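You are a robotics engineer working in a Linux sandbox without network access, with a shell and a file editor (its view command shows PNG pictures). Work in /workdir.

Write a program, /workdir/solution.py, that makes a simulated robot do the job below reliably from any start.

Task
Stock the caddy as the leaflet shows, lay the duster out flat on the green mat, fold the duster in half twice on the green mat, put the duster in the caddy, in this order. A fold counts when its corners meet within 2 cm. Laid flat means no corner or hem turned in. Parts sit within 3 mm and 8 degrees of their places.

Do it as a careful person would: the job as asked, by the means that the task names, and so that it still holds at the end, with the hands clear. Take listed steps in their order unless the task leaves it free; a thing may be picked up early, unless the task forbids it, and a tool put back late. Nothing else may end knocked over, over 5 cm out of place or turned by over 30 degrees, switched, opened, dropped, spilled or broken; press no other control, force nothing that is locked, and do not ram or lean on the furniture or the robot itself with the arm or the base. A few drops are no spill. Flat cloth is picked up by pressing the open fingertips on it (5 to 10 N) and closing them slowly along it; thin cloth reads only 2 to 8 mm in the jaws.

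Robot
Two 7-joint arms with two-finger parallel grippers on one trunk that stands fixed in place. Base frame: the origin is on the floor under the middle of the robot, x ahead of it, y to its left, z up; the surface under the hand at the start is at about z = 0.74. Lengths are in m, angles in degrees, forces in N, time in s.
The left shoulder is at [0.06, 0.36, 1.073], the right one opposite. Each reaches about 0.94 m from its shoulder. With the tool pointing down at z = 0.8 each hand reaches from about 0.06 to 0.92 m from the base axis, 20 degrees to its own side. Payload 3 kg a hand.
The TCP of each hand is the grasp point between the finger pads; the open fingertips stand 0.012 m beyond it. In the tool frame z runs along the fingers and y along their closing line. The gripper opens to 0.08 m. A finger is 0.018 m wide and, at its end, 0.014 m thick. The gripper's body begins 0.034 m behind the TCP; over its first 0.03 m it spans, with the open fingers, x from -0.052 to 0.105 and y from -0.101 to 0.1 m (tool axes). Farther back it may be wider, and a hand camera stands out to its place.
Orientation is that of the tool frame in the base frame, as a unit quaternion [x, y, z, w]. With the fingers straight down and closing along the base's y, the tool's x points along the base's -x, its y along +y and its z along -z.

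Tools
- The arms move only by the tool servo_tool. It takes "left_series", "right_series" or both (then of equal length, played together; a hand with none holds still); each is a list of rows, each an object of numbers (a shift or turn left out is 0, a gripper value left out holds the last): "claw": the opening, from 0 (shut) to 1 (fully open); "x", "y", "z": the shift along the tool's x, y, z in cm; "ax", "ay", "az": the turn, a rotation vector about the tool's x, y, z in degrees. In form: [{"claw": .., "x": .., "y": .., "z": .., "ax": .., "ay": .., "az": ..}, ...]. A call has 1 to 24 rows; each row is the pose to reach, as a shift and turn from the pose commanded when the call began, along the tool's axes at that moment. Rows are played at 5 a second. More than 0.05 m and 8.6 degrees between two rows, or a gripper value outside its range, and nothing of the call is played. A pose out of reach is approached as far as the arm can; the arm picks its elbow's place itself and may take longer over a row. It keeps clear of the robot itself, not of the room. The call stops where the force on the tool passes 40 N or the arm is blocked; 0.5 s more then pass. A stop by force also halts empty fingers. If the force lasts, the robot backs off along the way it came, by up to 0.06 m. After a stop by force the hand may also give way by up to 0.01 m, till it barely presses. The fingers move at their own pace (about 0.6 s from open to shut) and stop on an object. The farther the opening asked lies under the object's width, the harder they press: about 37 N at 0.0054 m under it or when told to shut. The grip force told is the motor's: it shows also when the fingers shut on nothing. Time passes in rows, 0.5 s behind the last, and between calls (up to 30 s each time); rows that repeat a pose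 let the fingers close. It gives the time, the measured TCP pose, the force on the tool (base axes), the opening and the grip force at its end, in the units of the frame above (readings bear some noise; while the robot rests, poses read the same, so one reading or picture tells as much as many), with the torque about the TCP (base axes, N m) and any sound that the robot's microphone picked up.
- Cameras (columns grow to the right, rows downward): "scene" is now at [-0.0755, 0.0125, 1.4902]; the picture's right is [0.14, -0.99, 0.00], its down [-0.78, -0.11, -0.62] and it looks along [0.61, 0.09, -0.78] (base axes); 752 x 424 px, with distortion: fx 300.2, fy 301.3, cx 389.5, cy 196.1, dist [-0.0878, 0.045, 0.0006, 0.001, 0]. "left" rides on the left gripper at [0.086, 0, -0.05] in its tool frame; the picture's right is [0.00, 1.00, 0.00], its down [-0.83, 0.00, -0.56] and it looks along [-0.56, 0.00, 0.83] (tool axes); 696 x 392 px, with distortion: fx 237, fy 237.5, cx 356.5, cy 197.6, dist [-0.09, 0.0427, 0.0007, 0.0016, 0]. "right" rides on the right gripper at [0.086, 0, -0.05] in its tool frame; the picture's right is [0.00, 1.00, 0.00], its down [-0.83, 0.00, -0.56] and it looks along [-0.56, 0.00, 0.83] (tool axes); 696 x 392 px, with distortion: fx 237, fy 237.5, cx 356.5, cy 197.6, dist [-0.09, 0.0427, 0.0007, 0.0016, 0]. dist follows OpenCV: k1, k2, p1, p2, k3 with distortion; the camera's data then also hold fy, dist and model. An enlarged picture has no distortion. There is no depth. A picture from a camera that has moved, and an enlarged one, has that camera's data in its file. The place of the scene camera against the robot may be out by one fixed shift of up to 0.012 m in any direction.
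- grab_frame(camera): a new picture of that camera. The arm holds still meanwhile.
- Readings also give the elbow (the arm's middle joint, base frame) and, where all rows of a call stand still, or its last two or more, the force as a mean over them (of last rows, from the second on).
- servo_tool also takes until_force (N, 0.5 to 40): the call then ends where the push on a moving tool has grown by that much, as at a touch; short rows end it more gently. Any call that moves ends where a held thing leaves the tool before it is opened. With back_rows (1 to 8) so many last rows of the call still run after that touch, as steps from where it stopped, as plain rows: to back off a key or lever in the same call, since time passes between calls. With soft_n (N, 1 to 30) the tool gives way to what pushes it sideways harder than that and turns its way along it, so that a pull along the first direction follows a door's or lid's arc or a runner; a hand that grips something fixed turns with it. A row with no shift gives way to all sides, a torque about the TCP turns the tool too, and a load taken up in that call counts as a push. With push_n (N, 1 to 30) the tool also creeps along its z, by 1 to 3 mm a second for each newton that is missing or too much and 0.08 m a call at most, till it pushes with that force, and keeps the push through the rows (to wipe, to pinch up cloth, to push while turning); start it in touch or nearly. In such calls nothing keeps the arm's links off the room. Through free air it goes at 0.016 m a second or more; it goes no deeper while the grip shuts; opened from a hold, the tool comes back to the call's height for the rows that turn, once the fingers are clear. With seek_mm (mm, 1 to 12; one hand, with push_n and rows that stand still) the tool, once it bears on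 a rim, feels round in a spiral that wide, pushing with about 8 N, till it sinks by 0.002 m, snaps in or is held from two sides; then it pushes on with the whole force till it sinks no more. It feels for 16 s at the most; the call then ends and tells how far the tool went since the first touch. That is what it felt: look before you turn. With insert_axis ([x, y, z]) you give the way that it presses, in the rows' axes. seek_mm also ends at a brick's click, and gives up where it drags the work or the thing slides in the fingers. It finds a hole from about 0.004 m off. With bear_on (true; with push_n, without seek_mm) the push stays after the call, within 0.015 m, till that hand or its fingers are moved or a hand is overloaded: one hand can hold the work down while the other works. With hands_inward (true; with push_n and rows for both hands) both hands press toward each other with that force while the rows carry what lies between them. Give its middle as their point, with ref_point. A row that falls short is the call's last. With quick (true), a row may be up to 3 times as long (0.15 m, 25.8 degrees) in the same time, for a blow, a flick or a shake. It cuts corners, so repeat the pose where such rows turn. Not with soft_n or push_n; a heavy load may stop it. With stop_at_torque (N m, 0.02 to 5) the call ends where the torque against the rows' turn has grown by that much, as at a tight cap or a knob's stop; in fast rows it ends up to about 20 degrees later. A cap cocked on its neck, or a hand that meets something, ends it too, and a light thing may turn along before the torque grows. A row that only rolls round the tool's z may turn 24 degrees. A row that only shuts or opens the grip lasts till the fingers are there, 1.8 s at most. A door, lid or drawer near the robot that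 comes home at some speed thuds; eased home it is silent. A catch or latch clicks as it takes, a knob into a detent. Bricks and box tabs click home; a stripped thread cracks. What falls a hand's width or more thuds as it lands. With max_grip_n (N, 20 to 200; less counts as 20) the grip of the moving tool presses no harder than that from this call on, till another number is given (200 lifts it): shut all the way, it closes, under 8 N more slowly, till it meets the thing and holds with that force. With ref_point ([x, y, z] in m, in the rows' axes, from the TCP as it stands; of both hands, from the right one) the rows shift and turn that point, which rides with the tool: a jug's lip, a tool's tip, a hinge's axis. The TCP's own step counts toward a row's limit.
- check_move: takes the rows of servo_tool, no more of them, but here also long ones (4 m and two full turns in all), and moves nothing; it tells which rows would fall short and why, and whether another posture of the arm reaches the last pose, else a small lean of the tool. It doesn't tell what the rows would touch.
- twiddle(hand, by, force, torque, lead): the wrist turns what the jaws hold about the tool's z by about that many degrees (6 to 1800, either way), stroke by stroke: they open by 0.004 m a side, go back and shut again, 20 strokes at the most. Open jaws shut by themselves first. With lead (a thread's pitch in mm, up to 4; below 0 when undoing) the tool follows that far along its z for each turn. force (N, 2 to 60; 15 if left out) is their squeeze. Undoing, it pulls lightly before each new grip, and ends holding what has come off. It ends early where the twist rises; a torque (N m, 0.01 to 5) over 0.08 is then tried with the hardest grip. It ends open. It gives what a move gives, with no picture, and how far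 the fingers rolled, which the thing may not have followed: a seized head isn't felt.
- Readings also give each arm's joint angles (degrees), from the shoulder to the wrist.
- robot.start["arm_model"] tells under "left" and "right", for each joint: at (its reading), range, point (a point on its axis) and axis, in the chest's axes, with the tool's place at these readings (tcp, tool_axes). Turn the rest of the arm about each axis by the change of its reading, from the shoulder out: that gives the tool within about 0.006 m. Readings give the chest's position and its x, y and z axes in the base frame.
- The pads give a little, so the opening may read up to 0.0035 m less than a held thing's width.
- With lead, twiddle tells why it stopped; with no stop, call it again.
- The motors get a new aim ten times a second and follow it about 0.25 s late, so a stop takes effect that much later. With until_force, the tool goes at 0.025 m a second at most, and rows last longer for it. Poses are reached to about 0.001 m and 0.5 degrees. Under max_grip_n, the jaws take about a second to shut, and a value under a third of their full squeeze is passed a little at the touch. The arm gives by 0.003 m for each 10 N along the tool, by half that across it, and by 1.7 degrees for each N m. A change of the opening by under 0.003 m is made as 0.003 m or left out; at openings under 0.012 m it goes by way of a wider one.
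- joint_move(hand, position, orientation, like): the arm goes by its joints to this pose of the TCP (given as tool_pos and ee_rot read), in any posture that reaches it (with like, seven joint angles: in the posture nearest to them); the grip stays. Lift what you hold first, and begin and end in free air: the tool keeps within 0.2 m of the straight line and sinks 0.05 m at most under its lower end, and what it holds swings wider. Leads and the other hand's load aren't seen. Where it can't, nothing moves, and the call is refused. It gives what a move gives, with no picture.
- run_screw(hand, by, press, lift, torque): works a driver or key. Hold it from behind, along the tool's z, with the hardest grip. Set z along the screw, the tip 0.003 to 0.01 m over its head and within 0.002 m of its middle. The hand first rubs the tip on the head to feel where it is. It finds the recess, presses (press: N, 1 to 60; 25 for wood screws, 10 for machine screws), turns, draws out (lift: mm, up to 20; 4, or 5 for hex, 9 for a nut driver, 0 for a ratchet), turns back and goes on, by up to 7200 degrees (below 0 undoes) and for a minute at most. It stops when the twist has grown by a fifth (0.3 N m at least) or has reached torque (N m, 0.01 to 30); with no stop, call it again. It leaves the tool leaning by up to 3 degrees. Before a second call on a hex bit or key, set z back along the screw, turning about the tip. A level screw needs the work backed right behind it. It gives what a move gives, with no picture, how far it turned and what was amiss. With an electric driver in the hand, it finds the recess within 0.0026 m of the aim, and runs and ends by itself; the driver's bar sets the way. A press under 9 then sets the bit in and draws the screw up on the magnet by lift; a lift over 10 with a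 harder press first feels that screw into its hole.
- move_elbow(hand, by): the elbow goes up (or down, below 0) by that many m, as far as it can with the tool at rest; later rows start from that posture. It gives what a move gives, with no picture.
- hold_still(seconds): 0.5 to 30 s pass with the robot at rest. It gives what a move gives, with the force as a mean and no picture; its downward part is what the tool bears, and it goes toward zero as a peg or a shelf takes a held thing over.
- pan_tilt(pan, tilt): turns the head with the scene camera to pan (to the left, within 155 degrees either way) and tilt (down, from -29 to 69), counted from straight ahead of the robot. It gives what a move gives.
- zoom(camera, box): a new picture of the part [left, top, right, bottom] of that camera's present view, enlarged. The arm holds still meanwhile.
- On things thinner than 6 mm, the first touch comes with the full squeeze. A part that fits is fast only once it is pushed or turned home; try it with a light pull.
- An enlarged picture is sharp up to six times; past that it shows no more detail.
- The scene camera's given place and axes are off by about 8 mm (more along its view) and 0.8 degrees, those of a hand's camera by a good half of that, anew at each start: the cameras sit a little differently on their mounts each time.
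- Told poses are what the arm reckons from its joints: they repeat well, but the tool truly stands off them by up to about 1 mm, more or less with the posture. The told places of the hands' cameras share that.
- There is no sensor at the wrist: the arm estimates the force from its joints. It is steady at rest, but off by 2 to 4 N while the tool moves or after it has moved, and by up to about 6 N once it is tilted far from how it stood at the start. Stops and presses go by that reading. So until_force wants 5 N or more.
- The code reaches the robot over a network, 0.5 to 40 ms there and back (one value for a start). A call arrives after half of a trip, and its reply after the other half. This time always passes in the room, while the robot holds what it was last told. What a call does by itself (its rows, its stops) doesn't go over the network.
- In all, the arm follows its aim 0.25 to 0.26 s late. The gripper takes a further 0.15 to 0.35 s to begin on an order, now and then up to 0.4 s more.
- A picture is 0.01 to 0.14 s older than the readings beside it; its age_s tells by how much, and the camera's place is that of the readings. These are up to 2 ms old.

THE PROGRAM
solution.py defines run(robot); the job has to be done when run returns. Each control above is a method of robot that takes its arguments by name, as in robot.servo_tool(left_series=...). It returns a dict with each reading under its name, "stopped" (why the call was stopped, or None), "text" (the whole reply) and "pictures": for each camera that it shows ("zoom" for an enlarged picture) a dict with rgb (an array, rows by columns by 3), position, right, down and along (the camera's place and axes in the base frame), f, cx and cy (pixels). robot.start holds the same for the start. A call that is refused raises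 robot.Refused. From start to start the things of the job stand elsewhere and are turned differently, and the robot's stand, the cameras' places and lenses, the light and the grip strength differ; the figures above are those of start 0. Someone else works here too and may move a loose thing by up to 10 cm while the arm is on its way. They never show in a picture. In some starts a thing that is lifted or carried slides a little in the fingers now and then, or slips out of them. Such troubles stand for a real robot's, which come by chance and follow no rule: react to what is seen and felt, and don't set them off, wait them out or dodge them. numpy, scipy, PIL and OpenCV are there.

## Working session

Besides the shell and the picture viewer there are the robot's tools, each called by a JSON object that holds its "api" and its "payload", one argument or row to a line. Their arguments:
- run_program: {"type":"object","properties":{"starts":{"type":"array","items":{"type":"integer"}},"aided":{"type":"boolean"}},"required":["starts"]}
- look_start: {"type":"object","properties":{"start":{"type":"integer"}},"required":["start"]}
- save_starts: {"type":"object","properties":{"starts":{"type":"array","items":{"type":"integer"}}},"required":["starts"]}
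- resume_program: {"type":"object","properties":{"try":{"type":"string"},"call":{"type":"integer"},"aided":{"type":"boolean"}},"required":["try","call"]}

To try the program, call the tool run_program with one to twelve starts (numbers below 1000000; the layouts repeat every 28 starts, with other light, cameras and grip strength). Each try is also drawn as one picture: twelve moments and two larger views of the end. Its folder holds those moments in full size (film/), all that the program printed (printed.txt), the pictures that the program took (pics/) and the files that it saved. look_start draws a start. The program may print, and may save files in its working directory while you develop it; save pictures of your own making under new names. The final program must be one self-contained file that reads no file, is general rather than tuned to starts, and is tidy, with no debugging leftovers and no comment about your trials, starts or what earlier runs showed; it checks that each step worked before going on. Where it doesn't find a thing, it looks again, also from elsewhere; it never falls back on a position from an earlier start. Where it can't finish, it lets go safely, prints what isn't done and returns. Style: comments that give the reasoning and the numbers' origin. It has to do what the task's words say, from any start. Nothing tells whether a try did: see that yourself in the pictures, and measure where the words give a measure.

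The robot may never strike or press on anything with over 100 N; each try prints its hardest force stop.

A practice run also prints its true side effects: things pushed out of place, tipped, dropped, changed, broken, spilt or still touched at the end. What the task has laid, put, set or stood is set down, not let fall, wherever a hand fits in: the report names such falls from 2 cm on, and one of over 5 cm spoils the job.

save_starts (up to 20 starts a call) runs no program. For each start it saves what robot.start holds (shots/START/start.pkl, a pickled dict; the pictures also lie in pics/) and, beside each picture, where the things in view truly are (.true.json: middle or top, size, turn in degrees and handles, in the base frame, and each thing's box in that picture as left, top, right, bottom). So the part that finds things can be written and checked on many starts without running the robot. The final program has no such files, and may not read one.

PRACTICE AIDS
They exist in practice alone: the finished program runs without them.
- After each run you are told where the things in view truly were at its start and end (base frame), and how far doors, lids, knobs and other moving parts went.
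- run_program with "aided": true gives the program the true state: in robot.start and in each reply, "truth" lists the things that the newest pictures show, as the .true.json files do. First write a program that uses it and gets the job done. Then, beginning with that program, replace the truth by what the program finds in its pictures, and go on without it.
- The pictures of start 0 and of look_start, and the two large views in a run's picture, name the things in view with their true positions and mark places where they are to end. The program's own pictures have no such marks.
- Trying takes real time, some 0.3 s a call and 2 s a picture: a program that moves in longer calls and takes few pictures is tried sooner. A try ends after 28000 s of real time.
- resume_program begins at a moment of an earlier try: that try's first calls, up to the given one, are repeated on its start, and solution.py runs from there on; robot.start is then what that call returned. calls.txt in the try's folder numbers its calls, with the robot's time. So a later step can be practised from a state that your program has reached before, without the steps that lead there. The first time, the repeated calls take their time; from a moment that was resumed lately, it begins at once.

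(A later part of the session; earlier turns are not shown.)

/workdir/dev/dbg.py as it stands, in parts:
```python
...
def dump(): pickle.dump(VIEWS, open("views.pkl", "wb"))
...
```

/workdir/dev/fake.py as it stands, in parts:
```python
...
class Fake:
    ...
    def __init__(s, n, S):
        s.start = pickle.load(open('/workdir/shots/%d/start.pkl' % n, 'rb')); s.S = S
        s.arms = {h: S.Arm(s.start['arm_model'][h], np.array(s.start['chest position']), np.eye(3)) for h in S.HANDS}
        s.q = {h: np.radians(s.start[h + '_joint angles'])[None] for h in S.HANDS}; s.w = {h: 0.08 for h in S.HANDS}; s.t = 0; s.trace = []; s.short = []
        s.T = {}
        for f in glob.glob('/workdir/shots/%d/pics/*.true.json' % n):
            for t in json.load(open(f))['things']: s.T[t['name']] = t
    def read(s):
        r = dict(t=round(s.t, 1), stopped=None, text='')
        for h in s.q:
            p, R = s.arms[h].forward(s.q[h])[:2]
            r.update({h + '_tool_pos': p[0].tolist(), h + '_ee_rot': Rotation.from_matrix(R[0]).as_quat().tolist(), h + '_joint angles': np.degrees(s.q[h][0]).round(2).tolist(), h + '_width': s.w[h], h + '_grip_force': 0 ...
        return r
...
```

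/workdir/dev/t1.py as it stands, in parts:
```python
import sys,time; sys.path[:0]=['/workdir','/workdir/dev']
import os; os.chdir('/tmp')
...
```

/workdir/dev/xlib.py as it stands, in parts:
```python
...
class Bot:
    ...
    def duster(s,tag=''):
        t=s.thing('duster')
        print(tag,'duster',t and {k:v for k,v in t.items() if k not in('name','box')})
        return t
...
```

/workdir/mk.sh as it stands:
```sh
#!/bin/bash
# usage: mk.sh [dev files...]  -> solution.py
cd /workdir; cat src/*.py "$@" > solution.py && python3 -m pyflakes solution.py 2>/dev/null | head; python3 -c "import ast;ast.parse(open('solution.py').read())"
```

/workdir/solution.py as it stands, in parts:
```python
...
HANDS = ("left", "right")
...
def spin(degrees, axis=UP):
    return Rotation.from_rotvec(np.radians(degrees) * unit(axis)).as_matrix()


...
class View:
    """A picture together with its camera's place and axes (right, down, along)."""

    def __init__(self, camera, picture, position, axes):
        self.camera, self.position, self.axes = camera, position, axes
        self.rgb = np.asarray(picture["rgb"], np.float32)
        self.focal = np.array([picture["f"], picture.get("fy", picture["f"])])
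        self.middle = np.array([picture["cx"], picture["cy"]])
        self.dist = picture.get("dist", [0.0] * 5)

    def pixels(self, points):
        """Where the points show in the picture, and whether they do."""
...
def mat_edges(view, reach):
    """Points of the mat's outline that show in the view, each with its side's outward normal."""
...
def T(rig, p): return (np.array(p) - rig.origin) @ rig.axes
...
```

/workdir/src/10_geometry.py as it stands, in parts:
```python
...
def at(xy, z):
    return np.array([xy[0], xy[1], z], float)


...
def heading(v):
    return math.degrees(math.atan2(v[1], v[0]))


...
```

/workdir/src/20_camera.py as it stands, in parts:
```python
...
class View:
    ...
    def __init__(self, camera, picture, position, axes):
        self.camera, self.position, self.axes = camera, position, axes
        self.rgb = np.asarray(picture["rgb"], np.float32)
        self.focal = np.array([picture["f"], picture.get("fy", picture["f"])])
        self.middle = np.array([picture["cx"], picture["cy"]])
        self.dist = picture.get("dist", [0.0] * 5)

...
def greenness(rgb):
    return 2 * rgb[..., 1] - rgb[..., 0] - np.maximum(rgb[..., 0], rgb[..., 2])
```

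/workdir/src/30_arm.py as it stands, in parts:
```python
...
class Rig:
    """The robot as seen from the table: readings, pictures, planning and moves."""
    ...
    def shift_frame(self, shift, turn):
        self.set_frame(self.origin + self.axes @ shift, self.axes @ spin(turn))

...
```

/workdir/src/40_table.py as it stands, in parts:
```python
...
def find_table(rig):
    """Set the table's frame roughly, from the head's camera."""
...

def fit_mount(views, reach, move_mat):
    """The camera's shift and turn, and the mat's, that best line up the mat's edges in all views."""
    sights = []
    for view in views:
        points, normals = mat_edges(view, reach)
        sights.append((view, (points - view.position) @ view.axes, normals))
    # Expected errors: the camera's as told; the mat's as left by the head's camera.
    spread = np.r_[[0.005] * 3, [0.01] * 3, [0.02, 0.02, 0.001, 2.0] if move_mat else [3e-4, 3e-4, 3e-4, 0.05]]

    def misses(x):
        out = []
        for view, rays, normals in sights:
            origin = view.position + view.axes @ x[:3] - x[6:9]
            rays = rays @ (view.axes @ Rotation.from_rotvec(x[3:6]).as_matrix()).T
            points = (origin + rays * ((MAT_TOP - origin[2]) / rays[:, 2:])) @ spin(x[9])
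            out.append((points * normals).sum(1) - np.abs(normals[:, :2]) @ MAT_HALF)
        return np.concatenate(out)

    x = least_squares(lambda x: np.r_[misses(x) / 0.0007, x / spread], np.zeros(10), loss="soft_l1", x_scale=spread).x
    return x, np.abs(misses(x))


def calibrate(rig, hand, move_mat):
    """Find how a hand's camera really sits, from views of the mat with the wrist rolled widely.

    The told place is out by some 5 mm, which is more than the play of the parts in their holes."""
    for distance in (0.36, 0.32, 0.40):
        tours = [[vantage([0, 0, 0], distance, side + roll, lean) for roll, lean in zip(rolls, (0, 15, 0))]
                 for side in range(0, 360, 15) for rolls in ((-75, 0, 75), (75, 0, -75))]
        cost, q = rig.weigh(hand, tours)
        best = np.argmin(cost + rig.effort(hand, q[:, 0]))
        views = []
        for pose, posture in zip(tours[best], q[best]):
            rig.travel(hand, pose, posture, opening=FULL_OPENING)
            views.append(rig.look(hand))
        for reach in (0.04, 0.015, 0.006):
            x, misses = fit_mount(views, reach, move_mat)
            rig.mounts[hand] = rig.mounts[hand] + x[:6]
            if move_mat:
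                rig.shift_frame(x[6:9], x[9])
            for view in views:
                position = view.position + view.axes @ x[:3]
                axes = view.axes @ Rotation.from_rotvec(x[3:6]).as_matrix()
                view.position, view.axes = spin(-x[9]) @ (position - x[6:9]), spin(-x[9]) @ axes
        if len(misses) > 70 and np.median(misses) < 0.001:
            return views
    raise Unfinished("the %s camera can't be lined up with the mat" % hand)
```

{"api": "run_program", "payload": {
  "starts": [0,4,23,14,9,19],
  "aided": true
}}

```text
start 0: the program ran to its end; ended at 34 s after 20 calls; force stops 0; side effects: none; picture: runs/021_start0/film.png
truly, at the start (base frame, m): graphite tube middle [0.495, 0.454, 0.767], turned -4.0 degrees; brass slide middle [0.368, 0.49, 0.77], turned 4.0 degrees; fret oil bottle middle [0.646, 0.491, 0.777], turned -171.0 degrees; string wax stick middle [0.29, 0.421, 0.774], turned -73.0 degrees; guitar polish bottle middle [0.616, 0.416, 0.785], turned 46.0 degrees; soundhole humidifier middle [0.541, 0.492, 0.777], turned 73.0 degrees; duster middle [0.69, -0.06, 0.756], its own corners [[0.599, -0.012, 0.75], [0.599, -0.071, 0.744], [0.789, -0.057, 0.741], [0.726, 0.032, 0.745]], 31% lying open; green mat top [0.437, 0.017, 0.742], turned 90.0 degrees; caddy top [0.422, 0.323, 0.746], turned 90.0 degrees; burnt valve middle [0.585, -0.322, 0.829], turned -90.0 degrees; thumb nut middle [0.585, -0.36, 0.886], turned -90.0 degrees; retainer bar middle [0.585, -0.36, 0.874], turned -90.0 degrees; pickup cover middle [0.417, 0.668, 0.751], turned -90.0 degrees; amplifier chassis middle [0.62, -0.36, 0.815], turned -90.0 degrees; burnt valve middle [0.585, -0.398, 0.829], turned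 -90.0 degrees; black coil middle [0.389, 0.968, 0.746], turned -90.0 degrees
truly, at the end (base frame, m): graphite tube middle [0.495, 0.454, 0.767], turned -4.0 degrees; brass slide middle [0.368, 0.49, 0.77], turned 4.0 degrees; fret oil bottle middle [0.646, 0.491, 0.777], turned -171.0 degrees; string wax stick middle [0.29, 0.421, 0.774], turned -73.0 degrees; guitar polish bottle middle [0.616, 0.416, 0.785], turned 46.0 degrees; soundhole humidifier middle [0.541, 0.492, 0.777], turned 73.0 degrees; duster middle [0.69, -0.06, 0.756], its own corners [[0.599, -0.012, 0.75], [0.599, -0.071, 0.744], [0.789, -0.057, 0.741], [0.726, 0.032, 0.745]], 31% lying open; green mat top [0.437, 0.017, 0.742], turned 90.0 degrees; caddy top [0.422, 0.323, 0.746], turned 90.0 degrees; caddy middle [0.447, 0.323, 0.755], turned -90.0 degrees; leaflet middle [0.787, 0.287, 0.873], turned -90.0 degrees; pole piece middle [0.547, 0.644, 0.76], turned -90.0 degrees; pole piece middle [0.597, 0.644, 0.76], turned -90.0 degrees; pickup cover middle [0.417, 0.668, 0.751], turned -90.0 degrees; pole piece middle [0.547, 0.677, 0.76], turned -90.0 degrees; pole piece middle [0.597, 0.677, 0.76], turned -90.0 degrees

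start 4: the program ran to its end; ended at 21 s after 15 calls; force stops 0; side effects: none; picture: runs/021_start4/film.png
truly, at the start (base frame, m): graphite tube middle [0.631, 0.032, 0.767], turned -47.0 degrees; brass slide middle [0.606, -0.001, 0.77], turned -146.0 degrees; fret oil bottle middle [0.832, -0.066, 0.777], turned 44.0 degrees; string wax stick middle [0.717, 0.066, 0.774], turned -88.0 degrees; guitar polish bottle middle [0.793, 0.003, 0.785], turned 98.0 degrees; soundhole humidifier middle [0.817, -0.27, 0.777], turned 14.0 degrees; duster middle [0.606, -0.615, 0.755], its own corners [[0.597, -0.523, 0.741], [0.53, -0.555, 0.751], [0.644, -0.711, 0.741], [0.686, -0.566, 0.743]], 35% lying open; green mat top [0.462, -0.368, 0.742], turned 45.0 degrees; caddy top [0.668, -0.141, 0.746], turned 45.0 degrees; caddy middle [0.686, -0.158, 0.755], turned -135.0 degrees; pickup cover middle [0.909, 0.107, 0.751], turned -135.0 degrees; burnt valve middle [0.327, -0.712, 0.829], turned -135.0 degrees; thumb nut middle [0.301, -0.739, 0.886], turned -135.0 degrees; retainer bar middle [0.3, -0.739, 0.874], turned -135.0 degrees; pole piece middle [0.984, -0.002, 0.76], turned -135.0 degrees; pole piece middle [1.007, 0.021, 0.76], turned -135.0 degrees
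truly, at the end (base frame, m): graphite tube middle [0.631, 0.032, 0.767], turned -47.0 degrees; brass slide middle [0.606, -0.001, 0.77], turned -146.0 degrees; fret oil bottle middle [0.832, -0.066, 0.777], turned 44.0 degrees; string wax stick middle [0.717, 0.066, 0.774], turned -88.0 degrees; guitar polish bottle middle [0.793, 0.003, 0.785], turned 98.0 degrees; soundhole humidifier middle [0.817, -0.27, 0.777], turned 14.0 degrees; duster middle [0.606, -0.615, 0.755], its own corners [[0.597, -0.523, 0.741], [0.53, -0.555, 0.751], [0.644, -0.711, 0.741], [0.686, -0.566, 0.743]], 35% lying open; green mat top [0.462, -0.368, 0.742], turned 45.0 degrees; caddy top [0.668, -0.141, 0.746], turned 45.0 degrees; caddy middle [0.686, -0.158, 0.755], turned -135.0 degrees; leaflet middle [0.922, -0.416, 0.873], turned -136.0 degrees; pole piece middle [0.984, -0.002, 0.76], turned -135.0 degrees; pole piece middle [1.019, -0.037, 0.76], turned -135.0 degrees; pickup cover middle [0.909, 0.107, 0.751], turned -135.0 degrees; pole piece middle [1.007, 0.021, 0.76], turned -135.0 degrees; pole piece middle [1.042, -0.014, 0.76], turned -135.0 degrees

start 23: the program ran to its end; ended at 35 s after 20 calls; force stops 0; side effects: none; picture: runs/021_start23/film.png
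truly, at the start (base frame, m): graphite tube middle [0.289, 0.598, 0.767], turned -177.0 degrees; brass slide middle [0.329, 0.693, 0.77], turned 158.0 degrees; fret oil bottle middle [0.489, 0.727, 0.777], turned 28.0 degrees; string wax stick middle [0.622, 0.563, 0.774], turned -96.0 degrees; guitar polish bottle middle [0.629, 0.677, 0.785], turned -176.0 degrees; soundhole humidifier middle [0.606, 0.618, 0.777], turned -70.0 degrees; duster middle [0.696, 0.164, 0.755], its own corners [[0.643, 0.24, 0.741], [0.604, 0.177, 0.747], [0.795, 0.106, 0.741], [0.738, 0.237, 0.742]], 29% lying open; green mat top [0.437, 0.217, 0.742], turned 90.0 degrees; caddy top [0.422, 0.523, 0.746], turned 90.0 degrees; thumb nut middle [0.585, -0.16, 0.886], turned -90.0 degrees; retainer bar middle [0.585, -0.16, 0.874], turned -90.0 degrees; burnt valve middle [0.585, -0.122, 0.829], turned -90.0 degrees; burnt valve middle [0.585, -0.198, 0.829], turned -90.0 degrees; amplifier chassis middle [0.62, -0.16, 0.815], turned -90.0 degrees; pickup cover middle [0.417, 0.868, 0.751], turned -90.0 degrees
truly, at the end (base frame, m): graphite tube middle [0.289, 0.598, 0.767], turned -177.0 degrees; brass slide middle [0.329, 0.693, 0.77], turned 158.0 degrees; fret oil bottle middle [0.489, 0.727, 0.777], turned 28.0 degrees; string wax stick middle [0.622, 0.563, 0.774], turned -96.0 degrees; soundhole humidifier middle [0.606, 0.618, 0.777], turned -70.0 degrees; duster middle [0.696, 0.164, 0.755], its own corners [[0.643, 0.24, 0.741], [0.604, 0.177, 0.747], [0.795, 0.106, 0.741], [0.738, 0.237, 0.742]], 29% lying open; green mat top [0.437, 0.217, 0.742], turned 90.0 degrees; caddy top [0.422, 0.523, 0.746], turned 90.0 degrees; caddy middle [0.447, 0.523, 0.755], turned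 -90.0 degrees; leaflet middle [0.784, 0.498, 0.873], turned -90.0 degrees; pickup cover middle [0.417, 0.868, 0.751], turned -90.0 degrees; small pickup ring middle [0.487, -0.65, 0.757], turned 0.0 degrees

start 14: the program ran to its end; ended at 25 s after 15 calls; force stops 0; side effects: none; picture: runs/021_start14/film.png
truly, at the start (base frame, m): graphite tube middle [0.66, 0.592, 0.767], turned -173.0 degrees; brass slide middle [0.458, 0.623, 0.77], turned -165.0 degrees; fret oil bottle middle [0.521, 0.616, 0.777], turned 9.0 degrees; string wax stick middle [0.66, 0.635, 0.774], turned -116.0 degrees; guitar polish bottle middle [0.664, 0.446, 0.785], turned -166.0 degrees; soundhole humidifier middle [0.707, 0.603, 0.777], turned 29.0 degrees; duster middle [0.775, 0.093, 0.754], its own corners [[0.725, 0.155, 0.741], [0.673, 0.104, 0.752], [0.881, 0.059, 0.741], [0.804, 0.184, 0.742]], 36% lying open; green mat top [0.487, 0.167, 0.742], turned 90.0 degrees; caddy top [0.472, 0.473, 0.746], turned 90.0 degrees; thumb nut middle [0.635, -0.21, 0.886], turned -90.0 degrees; burnt valve middle [0.635, -0.172, 0.829], turned -90.0 degrees; retainer bar middle [0.635, -0.21, 0.874], turned -90.0 degrees; burnt valve middle [0.635, -0.248, 0.829], turned -90.0 degrees; pickup cover middle [0.467, 0.818, 0.751], turned -90.0 degrees; amplifier chassis middle [0.67, -0.21, 0.815], turned -90.0 degrees
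truly, at the end (base frame, m): graphite tube middle [0.66, 0.592, 0.767], turned -173.0 degrees; brass slide middle [0.458, 0.623, 0.77], turned -165.0 degrees; fret oil bottle middle [0.521, 0.616, 0.777], turned 9.0 degrees; string wax stick middle [0.66, 0.635, 0.774], turned -116.0 degrees; guitar polish bottle middle [0.664, 0.446, 0.785], turned -166.0 degrees; soundhole humidifier middle [0.707, 0.603, 0.777], turned 29.0 degrees; duster middle [0.775, 0.093, 0.754], its own corners [[0.725, 0.155, 0.741], [0.673, 0.104, 0.752], [0.881, 0.059, 0.741], [0.804, 0.184, 0.742]], 36% lying open; green mat top [0.487, 0.167, 0.742], turned 90.0 degrees; caddy top [0.472, 0.473, 0.746], turned 90.0 degrees; caddy middle [0.497, 0.473, 0.755], turned -90.0 degrees; leaflet middle [0.841, 0.46, 0.873], turned -90.0 degrees; pole piece middle [0.647, 0.794, 0.76], turned -90.0 degrees; pickup cover middle [0.467, 0.818, 0.751], turned -90.0 degrees; pole piece middle [0.647, 0.827, 0.76], turned -90.0 degrees; pole piece middle [0.647, 0.86, 0.76], turned -90.0 degrees; pole piece middle [0.647, 0.893, 0.76], turned -90.0 degrees

start 9: the program ran to its end; ended at 32 s after 20 calls; force stops 0; side effects: none; picture: runs/021_start9/film.png
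truly, at the start (base frame, m): graphite tube middle [0.325, 0.472, 0.767], turned -47.0 degrees; brass slide middle [0.285, 0.327, 0.77], turned 140.0 degrees; fret oil bottle middle [0.392, 0.514, 0.777], turned -164.0 degrees; string wax stick middle [0.55, 0.465, 0.774], turned -121.0 degrees; guitar polish bottle middle [0.605, 0.498, 0.785], turned -97.0 degrees; soundhole humidifier middle [0.627, 0.339, 0.777], turned -127.0 degrees; duster middle [0.694, 0.008, 0.755], its own corners [[0.612, 0.078, 0.755], [0.611, 0.015, 0.746], [0.778, -0.025, 0.741], [0.695, 0.099, 0.749]], 33% lying open; green mat top [0.437, 0.017, 0.742], turned 90.0 degrees; caddy top [0.422, 0.323, 0.746], turned 90.0 degrees; caddy middle [0.447, 0.323, 0.755], turned -90.0 degrees; pole piece middle [0.547, 0.644, 0.76], turned -90.0 degrees; pole piece middle [0.597, 0.644, 0.76], turned -90.0 degrees; pickup cover middle [0.417, 0.668, 0.751], turned -90.0 degrees; pole piece middle [0.547, 0.677, 0.76], turned -90.0 degrees; pole piece middle [0.597, 0.677, 0.76], turned -90.0 degrees; pole piece middle [0.547, 0.71, 0.76], turned -90.0 degrees
truly, at the end (base frame, m): graphite tube middle [0.325, 0.472, 0.767], turned -47.0 degrees; brass slide middle [0.285, 0.327, 0.77], turned 140.0 degrees; fret oil bottle middle [0.392, 0.514, 0.777], turned -164.0 degrees; string wax stick middle [0.55, 0.465, 0.774], turned -121.0 degrees; guitar polish bottle middle [0.605, 0.498, 0.785], turned -97.0 degrees; soundhole humidifier middle [0.627, 0.339, 0.777], turned -127.0 degrees; duster middle [0.694, 0.008, 0.755], its own corners [[0.612, 0.078, 0.755], [0.611, 0.015, 0.746], [0.778, -0.025, 0.741], [0.695, 0.099, 0.749]], 33% lying open; green mat top [0.437, 0.017, 0.742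], turned 90.0 degrees; caddy top [0.422, 0.323, 0.746], turned 90.0 degrees; caddy middle [0.447, 0.323, 0.755], turned -90.0 degrees; leaflet middle [0.788, 0.31, 0.873], turned -90.0 degrees; pickup cover middle [0.417, 0.668, 0.751], turned -90.0 degrees; scrap tray middle [0.487, -0.635, 0.756], turned -90.0 degrees; small pickup ring middle [0.487, -0.85, 0.757], turned 0.0 degrees

start 19: the program ran to its end; ended at 23 s after 14 calls; force stops 0; side effects: none; picture: runs/021_start19/film.png
truly, at the start (base frame, m): graphite tube middle [0.336, 0.491, 0.767], turned 106.0 degrees; brass slide middle [0.295, 0.487, 0.77], turned -102.0 degrees; fret oil bottle middle [0.402, 0.472, 0.777], turned -80.0 degrees; string wax stick middle [0.291, 0.407, 0.774], turned 44.0 degrees; guitar polish bottle middle [0.559, 0.482, 0.785], turned -117.0 degrees; soundhole humidifier middle [0.456, 0.477, 0.777], turned -139.0 degrees; duster middle [0.705, -0.035, 0.756], its own corners [[0.654, 0.038, 0.741], [0.603, -0.033, 0.747], [0.806, -0.081, 0.741], [0.785, 0.028, 0.742]], 30% lying open; green mat top [0.437, 0.017, 0.742], turned 90.0 degrees; caddy top [0.422, 0.323, 0.746], turned 90.0 degrees; caddy middle [0.447, 0.323, 0.755], turned -90.0 degrees; thumb nut middle [0.585, -0.36, 0.886], turned -90.0 degrees; burnt valve middle [0.585, -0.322, 0.829], turned -90.0 degrees; retainer bar middle [0.585, -0.36, 0.874], turned -90.0 degrees; leaflet middle [0.737, 0.294, 0.873], turned -85.0 degrees; pickup cover middle [0.417, 0.668, 0.751], turned -90.0 degrees; pole piece middle [0.547, 0.644, 0.76], turned -90.0 degrees
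truly, at the end (base frame, m): graphite tube middle [0.336, 0.491, 0.767], turned 106.0 degrees; brass slide middle [0.295, 0.487, 0.77], turned -102.0 degrees; fret oil bottle middle [0.402, 0.472, 0.777], turned -80.0 degrees; string wax stick middle [0.291, 0.407, 0.774], turned 44.0 degrees; guitar polish bottle middle [0.559, 0.482, 0.785], turned -117.0 degrees; soundhole humidifier middle [0.456, 0.477, 0.777], turned -139.0 degrees; duster middle [0.705, -0.035, 0.756], its own corners [[0.654, 0.038, 0.741], [0.603, -0.033, 0.747], [0.806, -0.081, 0.741], [0.785, 0.028, 0.742]], 30% lying open; green mat top [0.437, 0.017, 0.742], turned 90.0 degrees; caddy top [0.422, 0.323, 0.746], turned 90.0 degrees; caddy middle [0.447, 0.323, 0.755], turned -90.0 degrees; leaflet middle [0.737, 0.294, 0.873], turned -85.0 degrees; pole piece middle [0.547, 0.644, 0.76], turned -90.0 degrees; pole piece middle [0.597, 0.644, 0.76], turned -90.0 degrees; pole piece middle [0.547, 0.677, 0.76], turned -90.0 degrees; pole piece middle [0.597, 0.677, 0.76], turned -90.0 degrees; scrap tray middle [0.487, -0.635, 0.756], turned -90.0 degrees
```

```bash
cd /workdir; for d in $(ls -d runs/* | tail -6); do echo $d; cat $d/log.txt; done
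```

```text
runs/021_start0
rough [0.454 0.004 0.74 ] -3.2196467714129544e-15
parked t 5.2 real 6 right [-0.2254 -0.7265  0.3588] F [-0.4  0.3 -2.2] w 0.0799 g 0.1 q [-26.3, -33.5, -34.2, 141.4, -19.3, 68.2, 16.6]
fine [0.4266 0.0093 0.732 ] -2.343646932038729 [ 0.0029  0.0018  0.0133  0.0178 -0.0039  0.0401] {'name': 'green mat', 'top': [0.437, 0.017, 0.742], 'size': [0.34, 0.32], 'yaw': 90.0}
 t 24.7 real 36 left [0.0405 0.01   0.2443] F [-1.1 -1.6 -1.3] w 0.0799 g 0.1 q [-17.7, 8.0, 58.3, 128.2, -8.8, 47.9, -115.3]
 t 27.4 real 39 left [-0.0145  0.3176  0.2804] F [-0.7 -0.7 -0.7] w 0.0799 g 0.1 q [-20.9, -40.7, 35.8, 165.7, 9.3, 35.5, -133.7]
 t 30.1 real 43 left [0.0203 0.4157 0.2775] F [-1.1 -1.3 -0.9] w 0.0799 g 0.0 q [-44.0, -23.4, 34.9, 148.7, 16.5, 52.0, -98.6]
 t 33.5 real 47 left [0.0536 0.2908 0.1904] F [-0.1 -0.2 -0.7] w 0.0799 g 0.1 q [-33.9, -9.9, 42.4, 161.3, -15.9, 5.9, -142.6]
runs/021_start14
rough [0.486 0.188 0.74 ] 0.0
parked t 6.1 real 12 right [-0.2571 -0.9102  0.3596] F [ 0.2  0.9 -2.6] w 0.08 g 0.1 q [-25.6, -33.5, -34.6, 141.1, -19.9, 68.9, 17.1]
fine [0.4779 0.162  0.7317] -1.7324724770051732 [ 0.0007 -0.014   0.0159 -0.0198 -0.0099  0.0322] {'name': 'green mat', 'top': [0.487, 0.167, 0.742], 'size': [0.34, 0.32], 'yaw': 90.0}
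 t 16.2 real 25 left [-0.0263 -0.0087  0.2928] F [ 0.7 -0.9 -1.2] w 0.08 g 0.1 q [-27.7, -25.0, 53.5, 141.4, 24.1, 56.3, 54.3]
 t 19.4 real 29 left [0.0012 0.4122 0.2818] F [ 1.7 -2.7 -0.7] w 0.08 g 0.0 q [-57.0, -6.1, 23.7, 134.5, 29.2, 57.1, 67.2]
 t 22.2 real 32 left [0.0107 0.3476 0.2763] F [ 1.2 -0.7 -1. ] w 0.08 g 0.0 q [-52.8, -11.5, 33.7, 139.5, 8.4, 50.5, 33.1]
 t 25.3 real 36 left [0.0698 0.3493 0.1913] F [ 0.2 -1.7 -0.2] w 0.08 g 0.0 q [-51.1, 7.4, 31.6, 137.5, 31.9, 31.5, 86.5]
runs/021_start19
rough [0.4521 0.03   0.74  ] -0.7161649483078806
parked t 6.0 real 6 right [-0.2125 -0.7555  0.3597] F [-0.2 -0.1 -0.4] w 0.0799 g 0.0 q [-26.2, -33.3, -34.1, 141.2, -19.3, 68.3, 16.5]
fine [0.4343 0.0149 0.7358] -12.109070107518775 [ 0.0193 -0.0072  0.0158 -0.0092 -0.0978  0.1824] {'name': 'green mat', 'top': [0.437, 0.017, 0.742], 'size': [0.34, 0.32], 'yaw': 90.0}
 t 14.5 real 23 left [0.0606 0.003  0.2885] F [-0.8  0.4  0.2] w 0.0799 g 0.1 q [26.8, 5.0, 12.7, 119.6, -1.4, 55.4, -170.4]
 t 17.1 real 26 left [-0.0228  0.3297  0.2826] F [ 0.5 -0.3  1.9] w 0.0799 g 0.1 q [4.0, -25.8, -1.3, 160.1, -18.6, 26.2, -143.9]
 t 19.9 real 30 left [0.0301 0.4171 0.2759] F [-0.  -1.2  1.9] w 0.0799 g 0.0 q [-2.6, -4.8, -3.8, 133.5, -0.7, 51.4, -108.1]
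 t 22.7 real 34 left [0.0598 0.2749 0.1911] F [0.1 0.  2.9] w 0.0799 g 0.0 q [4.0, 1.2, 3.9, 147.2, -39.3, 14.8, -117.7]
runs/021_start23
rough [0.444 0.202 0.74 ] -3.552713678800501e-15
parked t 5.4 real 7 right [-0.2153 -0.9241  0.3602] F [1.3 0.  1. ] w 0.08 g 0.1 q [-16.8, -37.7, -41.6, 140.8, -25.5, 71.0, 21.8]
fine [0.4344 0.2092 0.7296] 9.572950506777037 [-0.0428 -0.0168  0.0146 -0.0177  0.1487 -0.1051] {'name': 'green mat', 'top': [0.437, 0.217, 0.742], 'size': [0.34, 0.32], 'yaw': 90.0}
 t 24.9 real 38 left [ 0.0331 -0.0047  0.2469] F [ 2.6  1.5 -2.7] w 0.08 g 0.0 q [-17.5, -14.3, 38.0, 146.5, 12.4, 45.7, -162.5]
 t 28.1 real 42 left [0.0122 0.3002 0.282 ] F [ 2.8  2.5 -1.7] w 0.08 g 0.0 q [-49.5, -37.9, 35.3, 162.9, 1.4, 40.1, -114.4]
 t 30.9 real 46 left [0.0039 0.4069 0.2769] F [ 2.4  0.8 -0.5] w 0.08 g 0.2 q [-66.4, -23.5, 27.6, 150.8, 13.5, 50.9, -84.3]
 t 34.7 real 49 left [0.0598 0.2752 0.1908] F [ 1.   4.  -1.4] w 0.08 g 0.1 q [-49.4, -13.1, 31.1, 166.0, -16.6, 5.0, -141.6]
runs/021_start4
rough [ 0.471 -0.369  0.74 ] -44.999945702968766
parked t 6.5 real 12 left [-0.9426  0.6009  0.3592] F [1.2 1.2 0.2] w 0.08 g 0.0 q [-27.2, -33.2, -33.4, 141.4, -18.6, 68.2, 15.9]
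fine [ 0.4529 -0.3674  0.7434] -44.17277127422938 [-0.0045  0.0037  0.0145  0.0034  0.0278 -0.0179] {'name': 'green mat', 'top': [0.462, -0.368, 0.742], 'size': [0.34, 0.32], 'yaw': 45.0}
 t 13.7 real 23 right [0.0614 0.0235 0.2807] F [-0.5 -0.8 -0.4] w 0.08 g 0.1 q [13.7, -13.3, -17.5, 140.2, -5.2, 52.4, -150.1]
 t 16.4 real 27 right [-0.014   0.3173  0.2802] F [ 0.6 -0.2  0.5] w 0.08 g 0.2 q [25.7, 11.3, -4.2, 118.0, -13.7, 30.8, -148.6]
 t 19.2 real 32 right [0.0664 0.3693 0.2764] F [ 0.1 -0.4  0.4] w 0.08 g 0.1 q [22.1, 36.2, -7.5, 73.9, 5.0, 70.3, -106.4]
 t 20.8 real 34 right [0.0544 0.3224 0.1916] F [ 1.6 -0.8  0.7] w 0.08 g 0.0 q [36.3, 31.3, -18.8, 99.1, -16.2, 47.8, -90.1]
runs/021_start9
rough [0.438 0.028 0.74 ] -4.440892098500626e-16
parked t 5.7 real 7 right [-0.2096 -0.7508  0.36  ] F [-1.3  1.8  0.6] w 0.0802 g 0.0 q [-19.9, -35.9, -39.2, 140.7, -23.2, 70.3, 19.8]
fine [0.4356 0.0095 0.7097] -0.13175586287516175 [ 0.0009 -0.0135  0.0406 -0.0076  0.0057 -0.0058] {'name': 'green mat', 'top': [0.437, 0.017, 0.742], 'size': [0.34, 0.32], 'yaw': 90.0}
 t 21.9 real 34 left [-0.0248  0.0308  0.273 ] F [-1.2  0.9  0.7] w 0.0802 g 0.1 q [24.5, -5.7, 17.8, 139.1, 2.6, 46.5, -18.1]
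 t 24.4 real 38 left [0.0612 0.3073 0.282 ] F [-3.4 -1.5  3. ] w 0.0802 g 0.1 q [8.8, -4.3, 3.0, 134.5, -17.8, 65.9, -39.0]
 t 27.2 real 41 left [-0.0076  0.3801  0.2755] F [0.4 2.3 1.7] w 0.0802 g 0.1 q [-1.1, -24.3, -3.6, 157.5, -2.1, 46.6, -3.3]
 t 31.8 real 46 left [0.07   0.262  0.1911] F [-0.8  1.6  1.4] w 0.0802 g 0.0 q [9.5, 0.0, 2.4, 149.9, -47.8, 24.9, -80.2]
```

```bash
cd /workdir && cat > dev/offline.py <<'EOF'
import sys,pickle,os; sys.path[:0]=['/workdir','/workdir/dev']
os.chdir('/tmp'); import solution as S; os.chdir('/workdir')
import numpy as np, cv2
from solution import *
def truth_frame(n):
    import json,glob
    for f in glob.glob('/workdir/shots/%d/pics/*.true.json'%(n%28)):
        for t in json.load(open(f))['things']:
            if t['name']=='green mat': return np.array(t['top'])-[0,0,0.002], spin(t['yaw']-90)
def load(run): return pickle.load(open('/workdir/runs/%s/views.pkl'%run,'rb'))
def mkview(d,frame=None,mount=None):
    o,A=frame or (d['origin'],d['axes']); p=d['picture']
    pos=A.T@(p['position']-o); ax=A.T@np.stack([p[k] for k in('right','down','along')],1)
    if d['camera'] in HANDS:
        m=d['mounts'][d['camera']] if mount is None else mount
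        pos,ax=pos+ax@m[:3],ax@Rotation.from_rotvec(m[3:]).as_matrix()
    return View(d['camera'],p,pos,ax)
def bgr(v): return np.ascontiguousarray(np.clip(v.rgb if hasattr(v,'rgb') else v,0,255).astype(np.uint8)[:,:,::-1])
def dots(im,v,P,col=(0,0,255),r=1,k=1):
    for u in v.pixels(np.reshape(P,(-1,3)))[0]:
        if abs(u).max()<5000: cv2.circle(im,(int((u[0]+.5)*k*16-8),int((u[1]+.5)*k*16-8)),r*16,col,-1,cv2.LINE_AA,4)
def sheet(ims,cols,path='/workdir/view/m.png'):
    h=max(i.shape[0] for i in ims); w=max(i.shape[1] for i in ims); rows=-(-len(ims)//cols); out=np.zeros((h*rows,w*cols,3),np.uint8)
    for k,i in enumerate(ims): out[k//cols*h:k//cols*h+i.shape[0],k%cols*w:k%cols*w+i.shape[1]]=i
    cv2.imwrite(path,out)
def label(im,t): cv2.putText(im,str(t),(3,14),0,0.45,(0,0,0),3); cv2.putText(im,str(t),(3,14),0,0.45,(0,255,255),1); return im
EOF
python3 - <<'EOF'
exec(open('dev/offline.py').read())
ims=[]
for n in (0,9,19):
    D=load('021_start%d'%n); fr=(D[1]['origin'],D[1]['axes'])
    for d in D[1:4]:
        v=mkview(d,fr,np.zeros(6)); im=bgr(v); P,N=mat_edges(v,0.04); dots(im,v,P,r=2); ims.append(label(im,len(P)))
sheet(ims,3)
EOF
```

```text
(no output)
```

View /workdir/view/m.png

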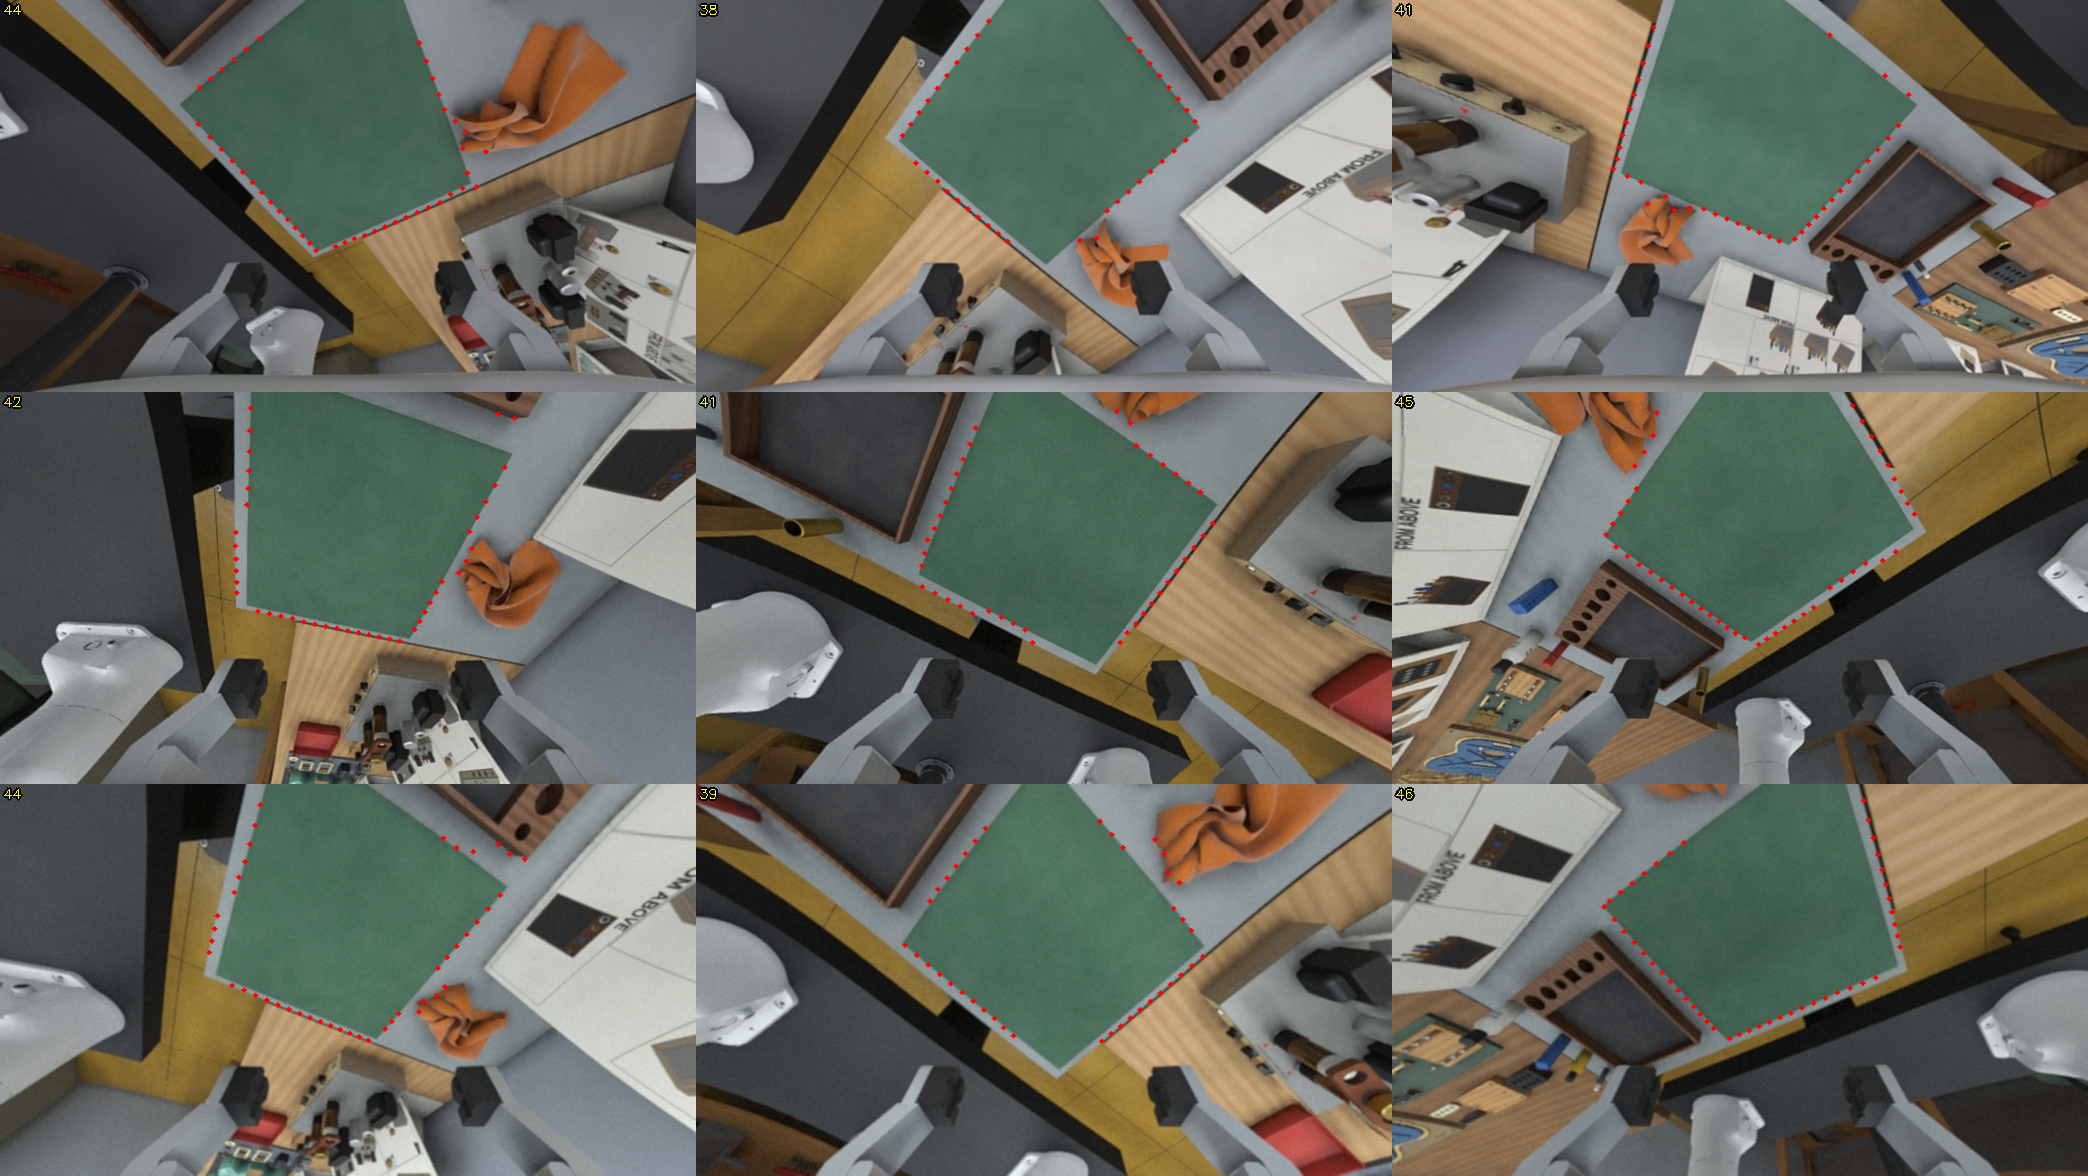

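```bash
cd /workdir && python3 - <<'EOF'
s=open('src/20_camera.py').read()
s=s.replace("    return 2 * rgb[..., 1] - rgb[..., 0] - np.maximum(rgb[..., 0], rgb[..., 2])\n",
'''    """High on the mat, and about nil on all that borders on it: grey table, wood, floor, duster."""
    return np.maximum(0, 2 * rgb[..., 1] - rgb[..., 0] - np.maximum(rgb[..., 0], rgb[..., 2]))


def soften(misses):
    """Residuals whose squares grow ever more slowly beyond 1, so that stray points count little."""
    return np.sign(misses) * np.sqrt(np.log1p(misses ** 2))
''')
open('src/20_camera.py','w').write(s)
s=open('src/40_table.py').read()
s=s.replace('''np.r_[misses(x) / 0.0007, x / spread], np.zeros(10), loss="soft_l1", x_scale=spread).x''','''np.r_[soften(misses(x) / (reach / 6)), x / spread], np.zeros(10), x_scale=spread).x''')
s=s.replace('''        for reach in (0.04, 0.015, 0.006):
            x, misses = fit_mount(views, reach, move_mat)
            rig.mounts[hand] = rig.mounts[hand] + x[:6]
            if move_mat:
                rig.shift_frame(x[6:9], x[9])
            for view in views:
                position = view.position + view.axes @ x[:3]
                axes = view.axes @ Rotation.from_rotvec(x[3:6]).as_matrix()
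                view.position, view.axes = spin(-x[9]) @ (position - x[6:9]), spin(-x[9]) @ axes
        if len(misses) > 70 and np.median(misses) < 0.001:
            return views
''','''        for reach in (0.04, 0.015, 0.006, 0.005):
            x, misses = fit_mount(views, rig.mounts[hand], reach, move_mat)
            rig.mounts[hand] = rig.mounts[hand] + x[:6]
            if move_mat:
                rig.shift_frame(at(x[6:8], 0), x[8])
            views = [rig.view(hand, view.picture) for view in views]
        if len(misses) > 70 and np.median(misses) < 0.001:
            return views
''')
s=s.replace("def fit_mount(views, reach, move_mat):","def fit_mount(views, mount, reach, move_mat):")
s=s.replace("[0.02, 0.02, 0.001, 2.0] if move_mat else [3e-4, 3e-4, 3e-4, 0.05]]","[0.02, 0.02, 2.0] if move_mat else [3e-4, 3e-4, 0.05]]")
s=s.replace("- x[6:9]\n","- at(x[6:8], 0)\n").replace("@ spin(x[9])","@ spin(x[8])")
s=s.replace("x / spread], np.zeros(10), x_scale=spread).x","(x + np.r_[mount, 0, 0, 0]) / spread],\n                      np.zeros(9), x_scale=spread).x")
open('src/40_table.py','w').write(s)
s=open('src/20_camera.py').read()
s=s.replace("self.camera, self.position, self.axes = camera, position, axes","self.camera, self.picture, self.position, self.axes = camera, picture, position, axes")
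open('src/20_camera.py','w').write(s)
EOF
./mk.sh; cat > dev/t2.py <<'EOF'
exec(open('/workdir/dev/offline.py').read())
from fake import Fake
np.set_printoptions(precision=4,suppress=True,linewidth=200)
M={}
for n in (0,4,23,14,9,19):
    D=load('021_start%d'%n); f=Fake(n,S); rig=Rig(f); find_table(rig); hand=D[1]['camera']
    views=[rig.view(hand,d['picture']) for d in D[1:4]]
    for reach in (0.04,0.015,0.006,0.005):
        x,m=fit_mount(views,rig.mounts[hand],reach,True); rig.mounts[hand]=rig.mounts[hand]+x[:6]; rig.shift_frame(at(x[6:8],0),x[8]); views=[rig.view(hand,v.picture) for v in views]
    o,A=truth_frame(n); print(n,(rig.origin-o)*1000,round(heading(rig.axes[:,0])-heading(A[:,0]),2),rig.mounts[hand][:3]*1000,np.degrees(rig.mounts[hand][3:]),len(m),np.median(m)*1000,m.max()*1000)
    M[n]=rig.origin,rig.axes,rig.mounts[hand]
pickle.dump(M,open('dev/cal021.pkl','wb'))
EOF
python3 dev/t2.py
```

```text
0 [-2.1673 -0.7128  0.    ] 0.03 [  2.6803   2.1028 -10.5412] [-0.1742  0.3697  0.5168] 145 0.09935605645525203 0.3708368806323026
4 [1.0794 0.7813 0.    ] -0.48 [1.2086 2.9437 2.201 ] [-0.1995  0.4175 -0.0105] 145 0.1354483300650966 0.6103069135493244
23 [-0.6048 -1.9332  0.    ] -0.28 [ 0.4725  1.8022 -4.8186] [-0.1435  0.0179  0.0814] 146 0.1411398986106427 0.4510173761007874
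14 [0.7774 0.8285 0.    ] 0.48 [-0.3034 -0.1481 -6.6975] [-0.2814  0.1656 -0.2688] 150 0.09862314063363575 0.3573800875091293
9 [-0.6947  0.6166  0.    ] -0.14 [-0.7147  2.6016  0.2652] [-0.3462 -0.1615 -0.1974] 146 0.18542440497246182 0.8134895011332188
19 [0.9765 1.1327 0.    ] 0.03 [-0.9452 -3.3778  0.1704] [-0.2022 -0.1708  0.2547] 145 0.16651813206311483 0.6536805642888832
```

```bash
cd /workdir && python3 - <<'EOF'
exec(open('dev/offline.py').read())
ims=[]
for n in (0,4,23,14):
    D=load('021_start%d'%n)
    for d in D[4:6]+D[7:8]: ims.append(bgr(d['picture']['rgb']))
sheet(ims,3)
EOF
```

```text
(no output)
```

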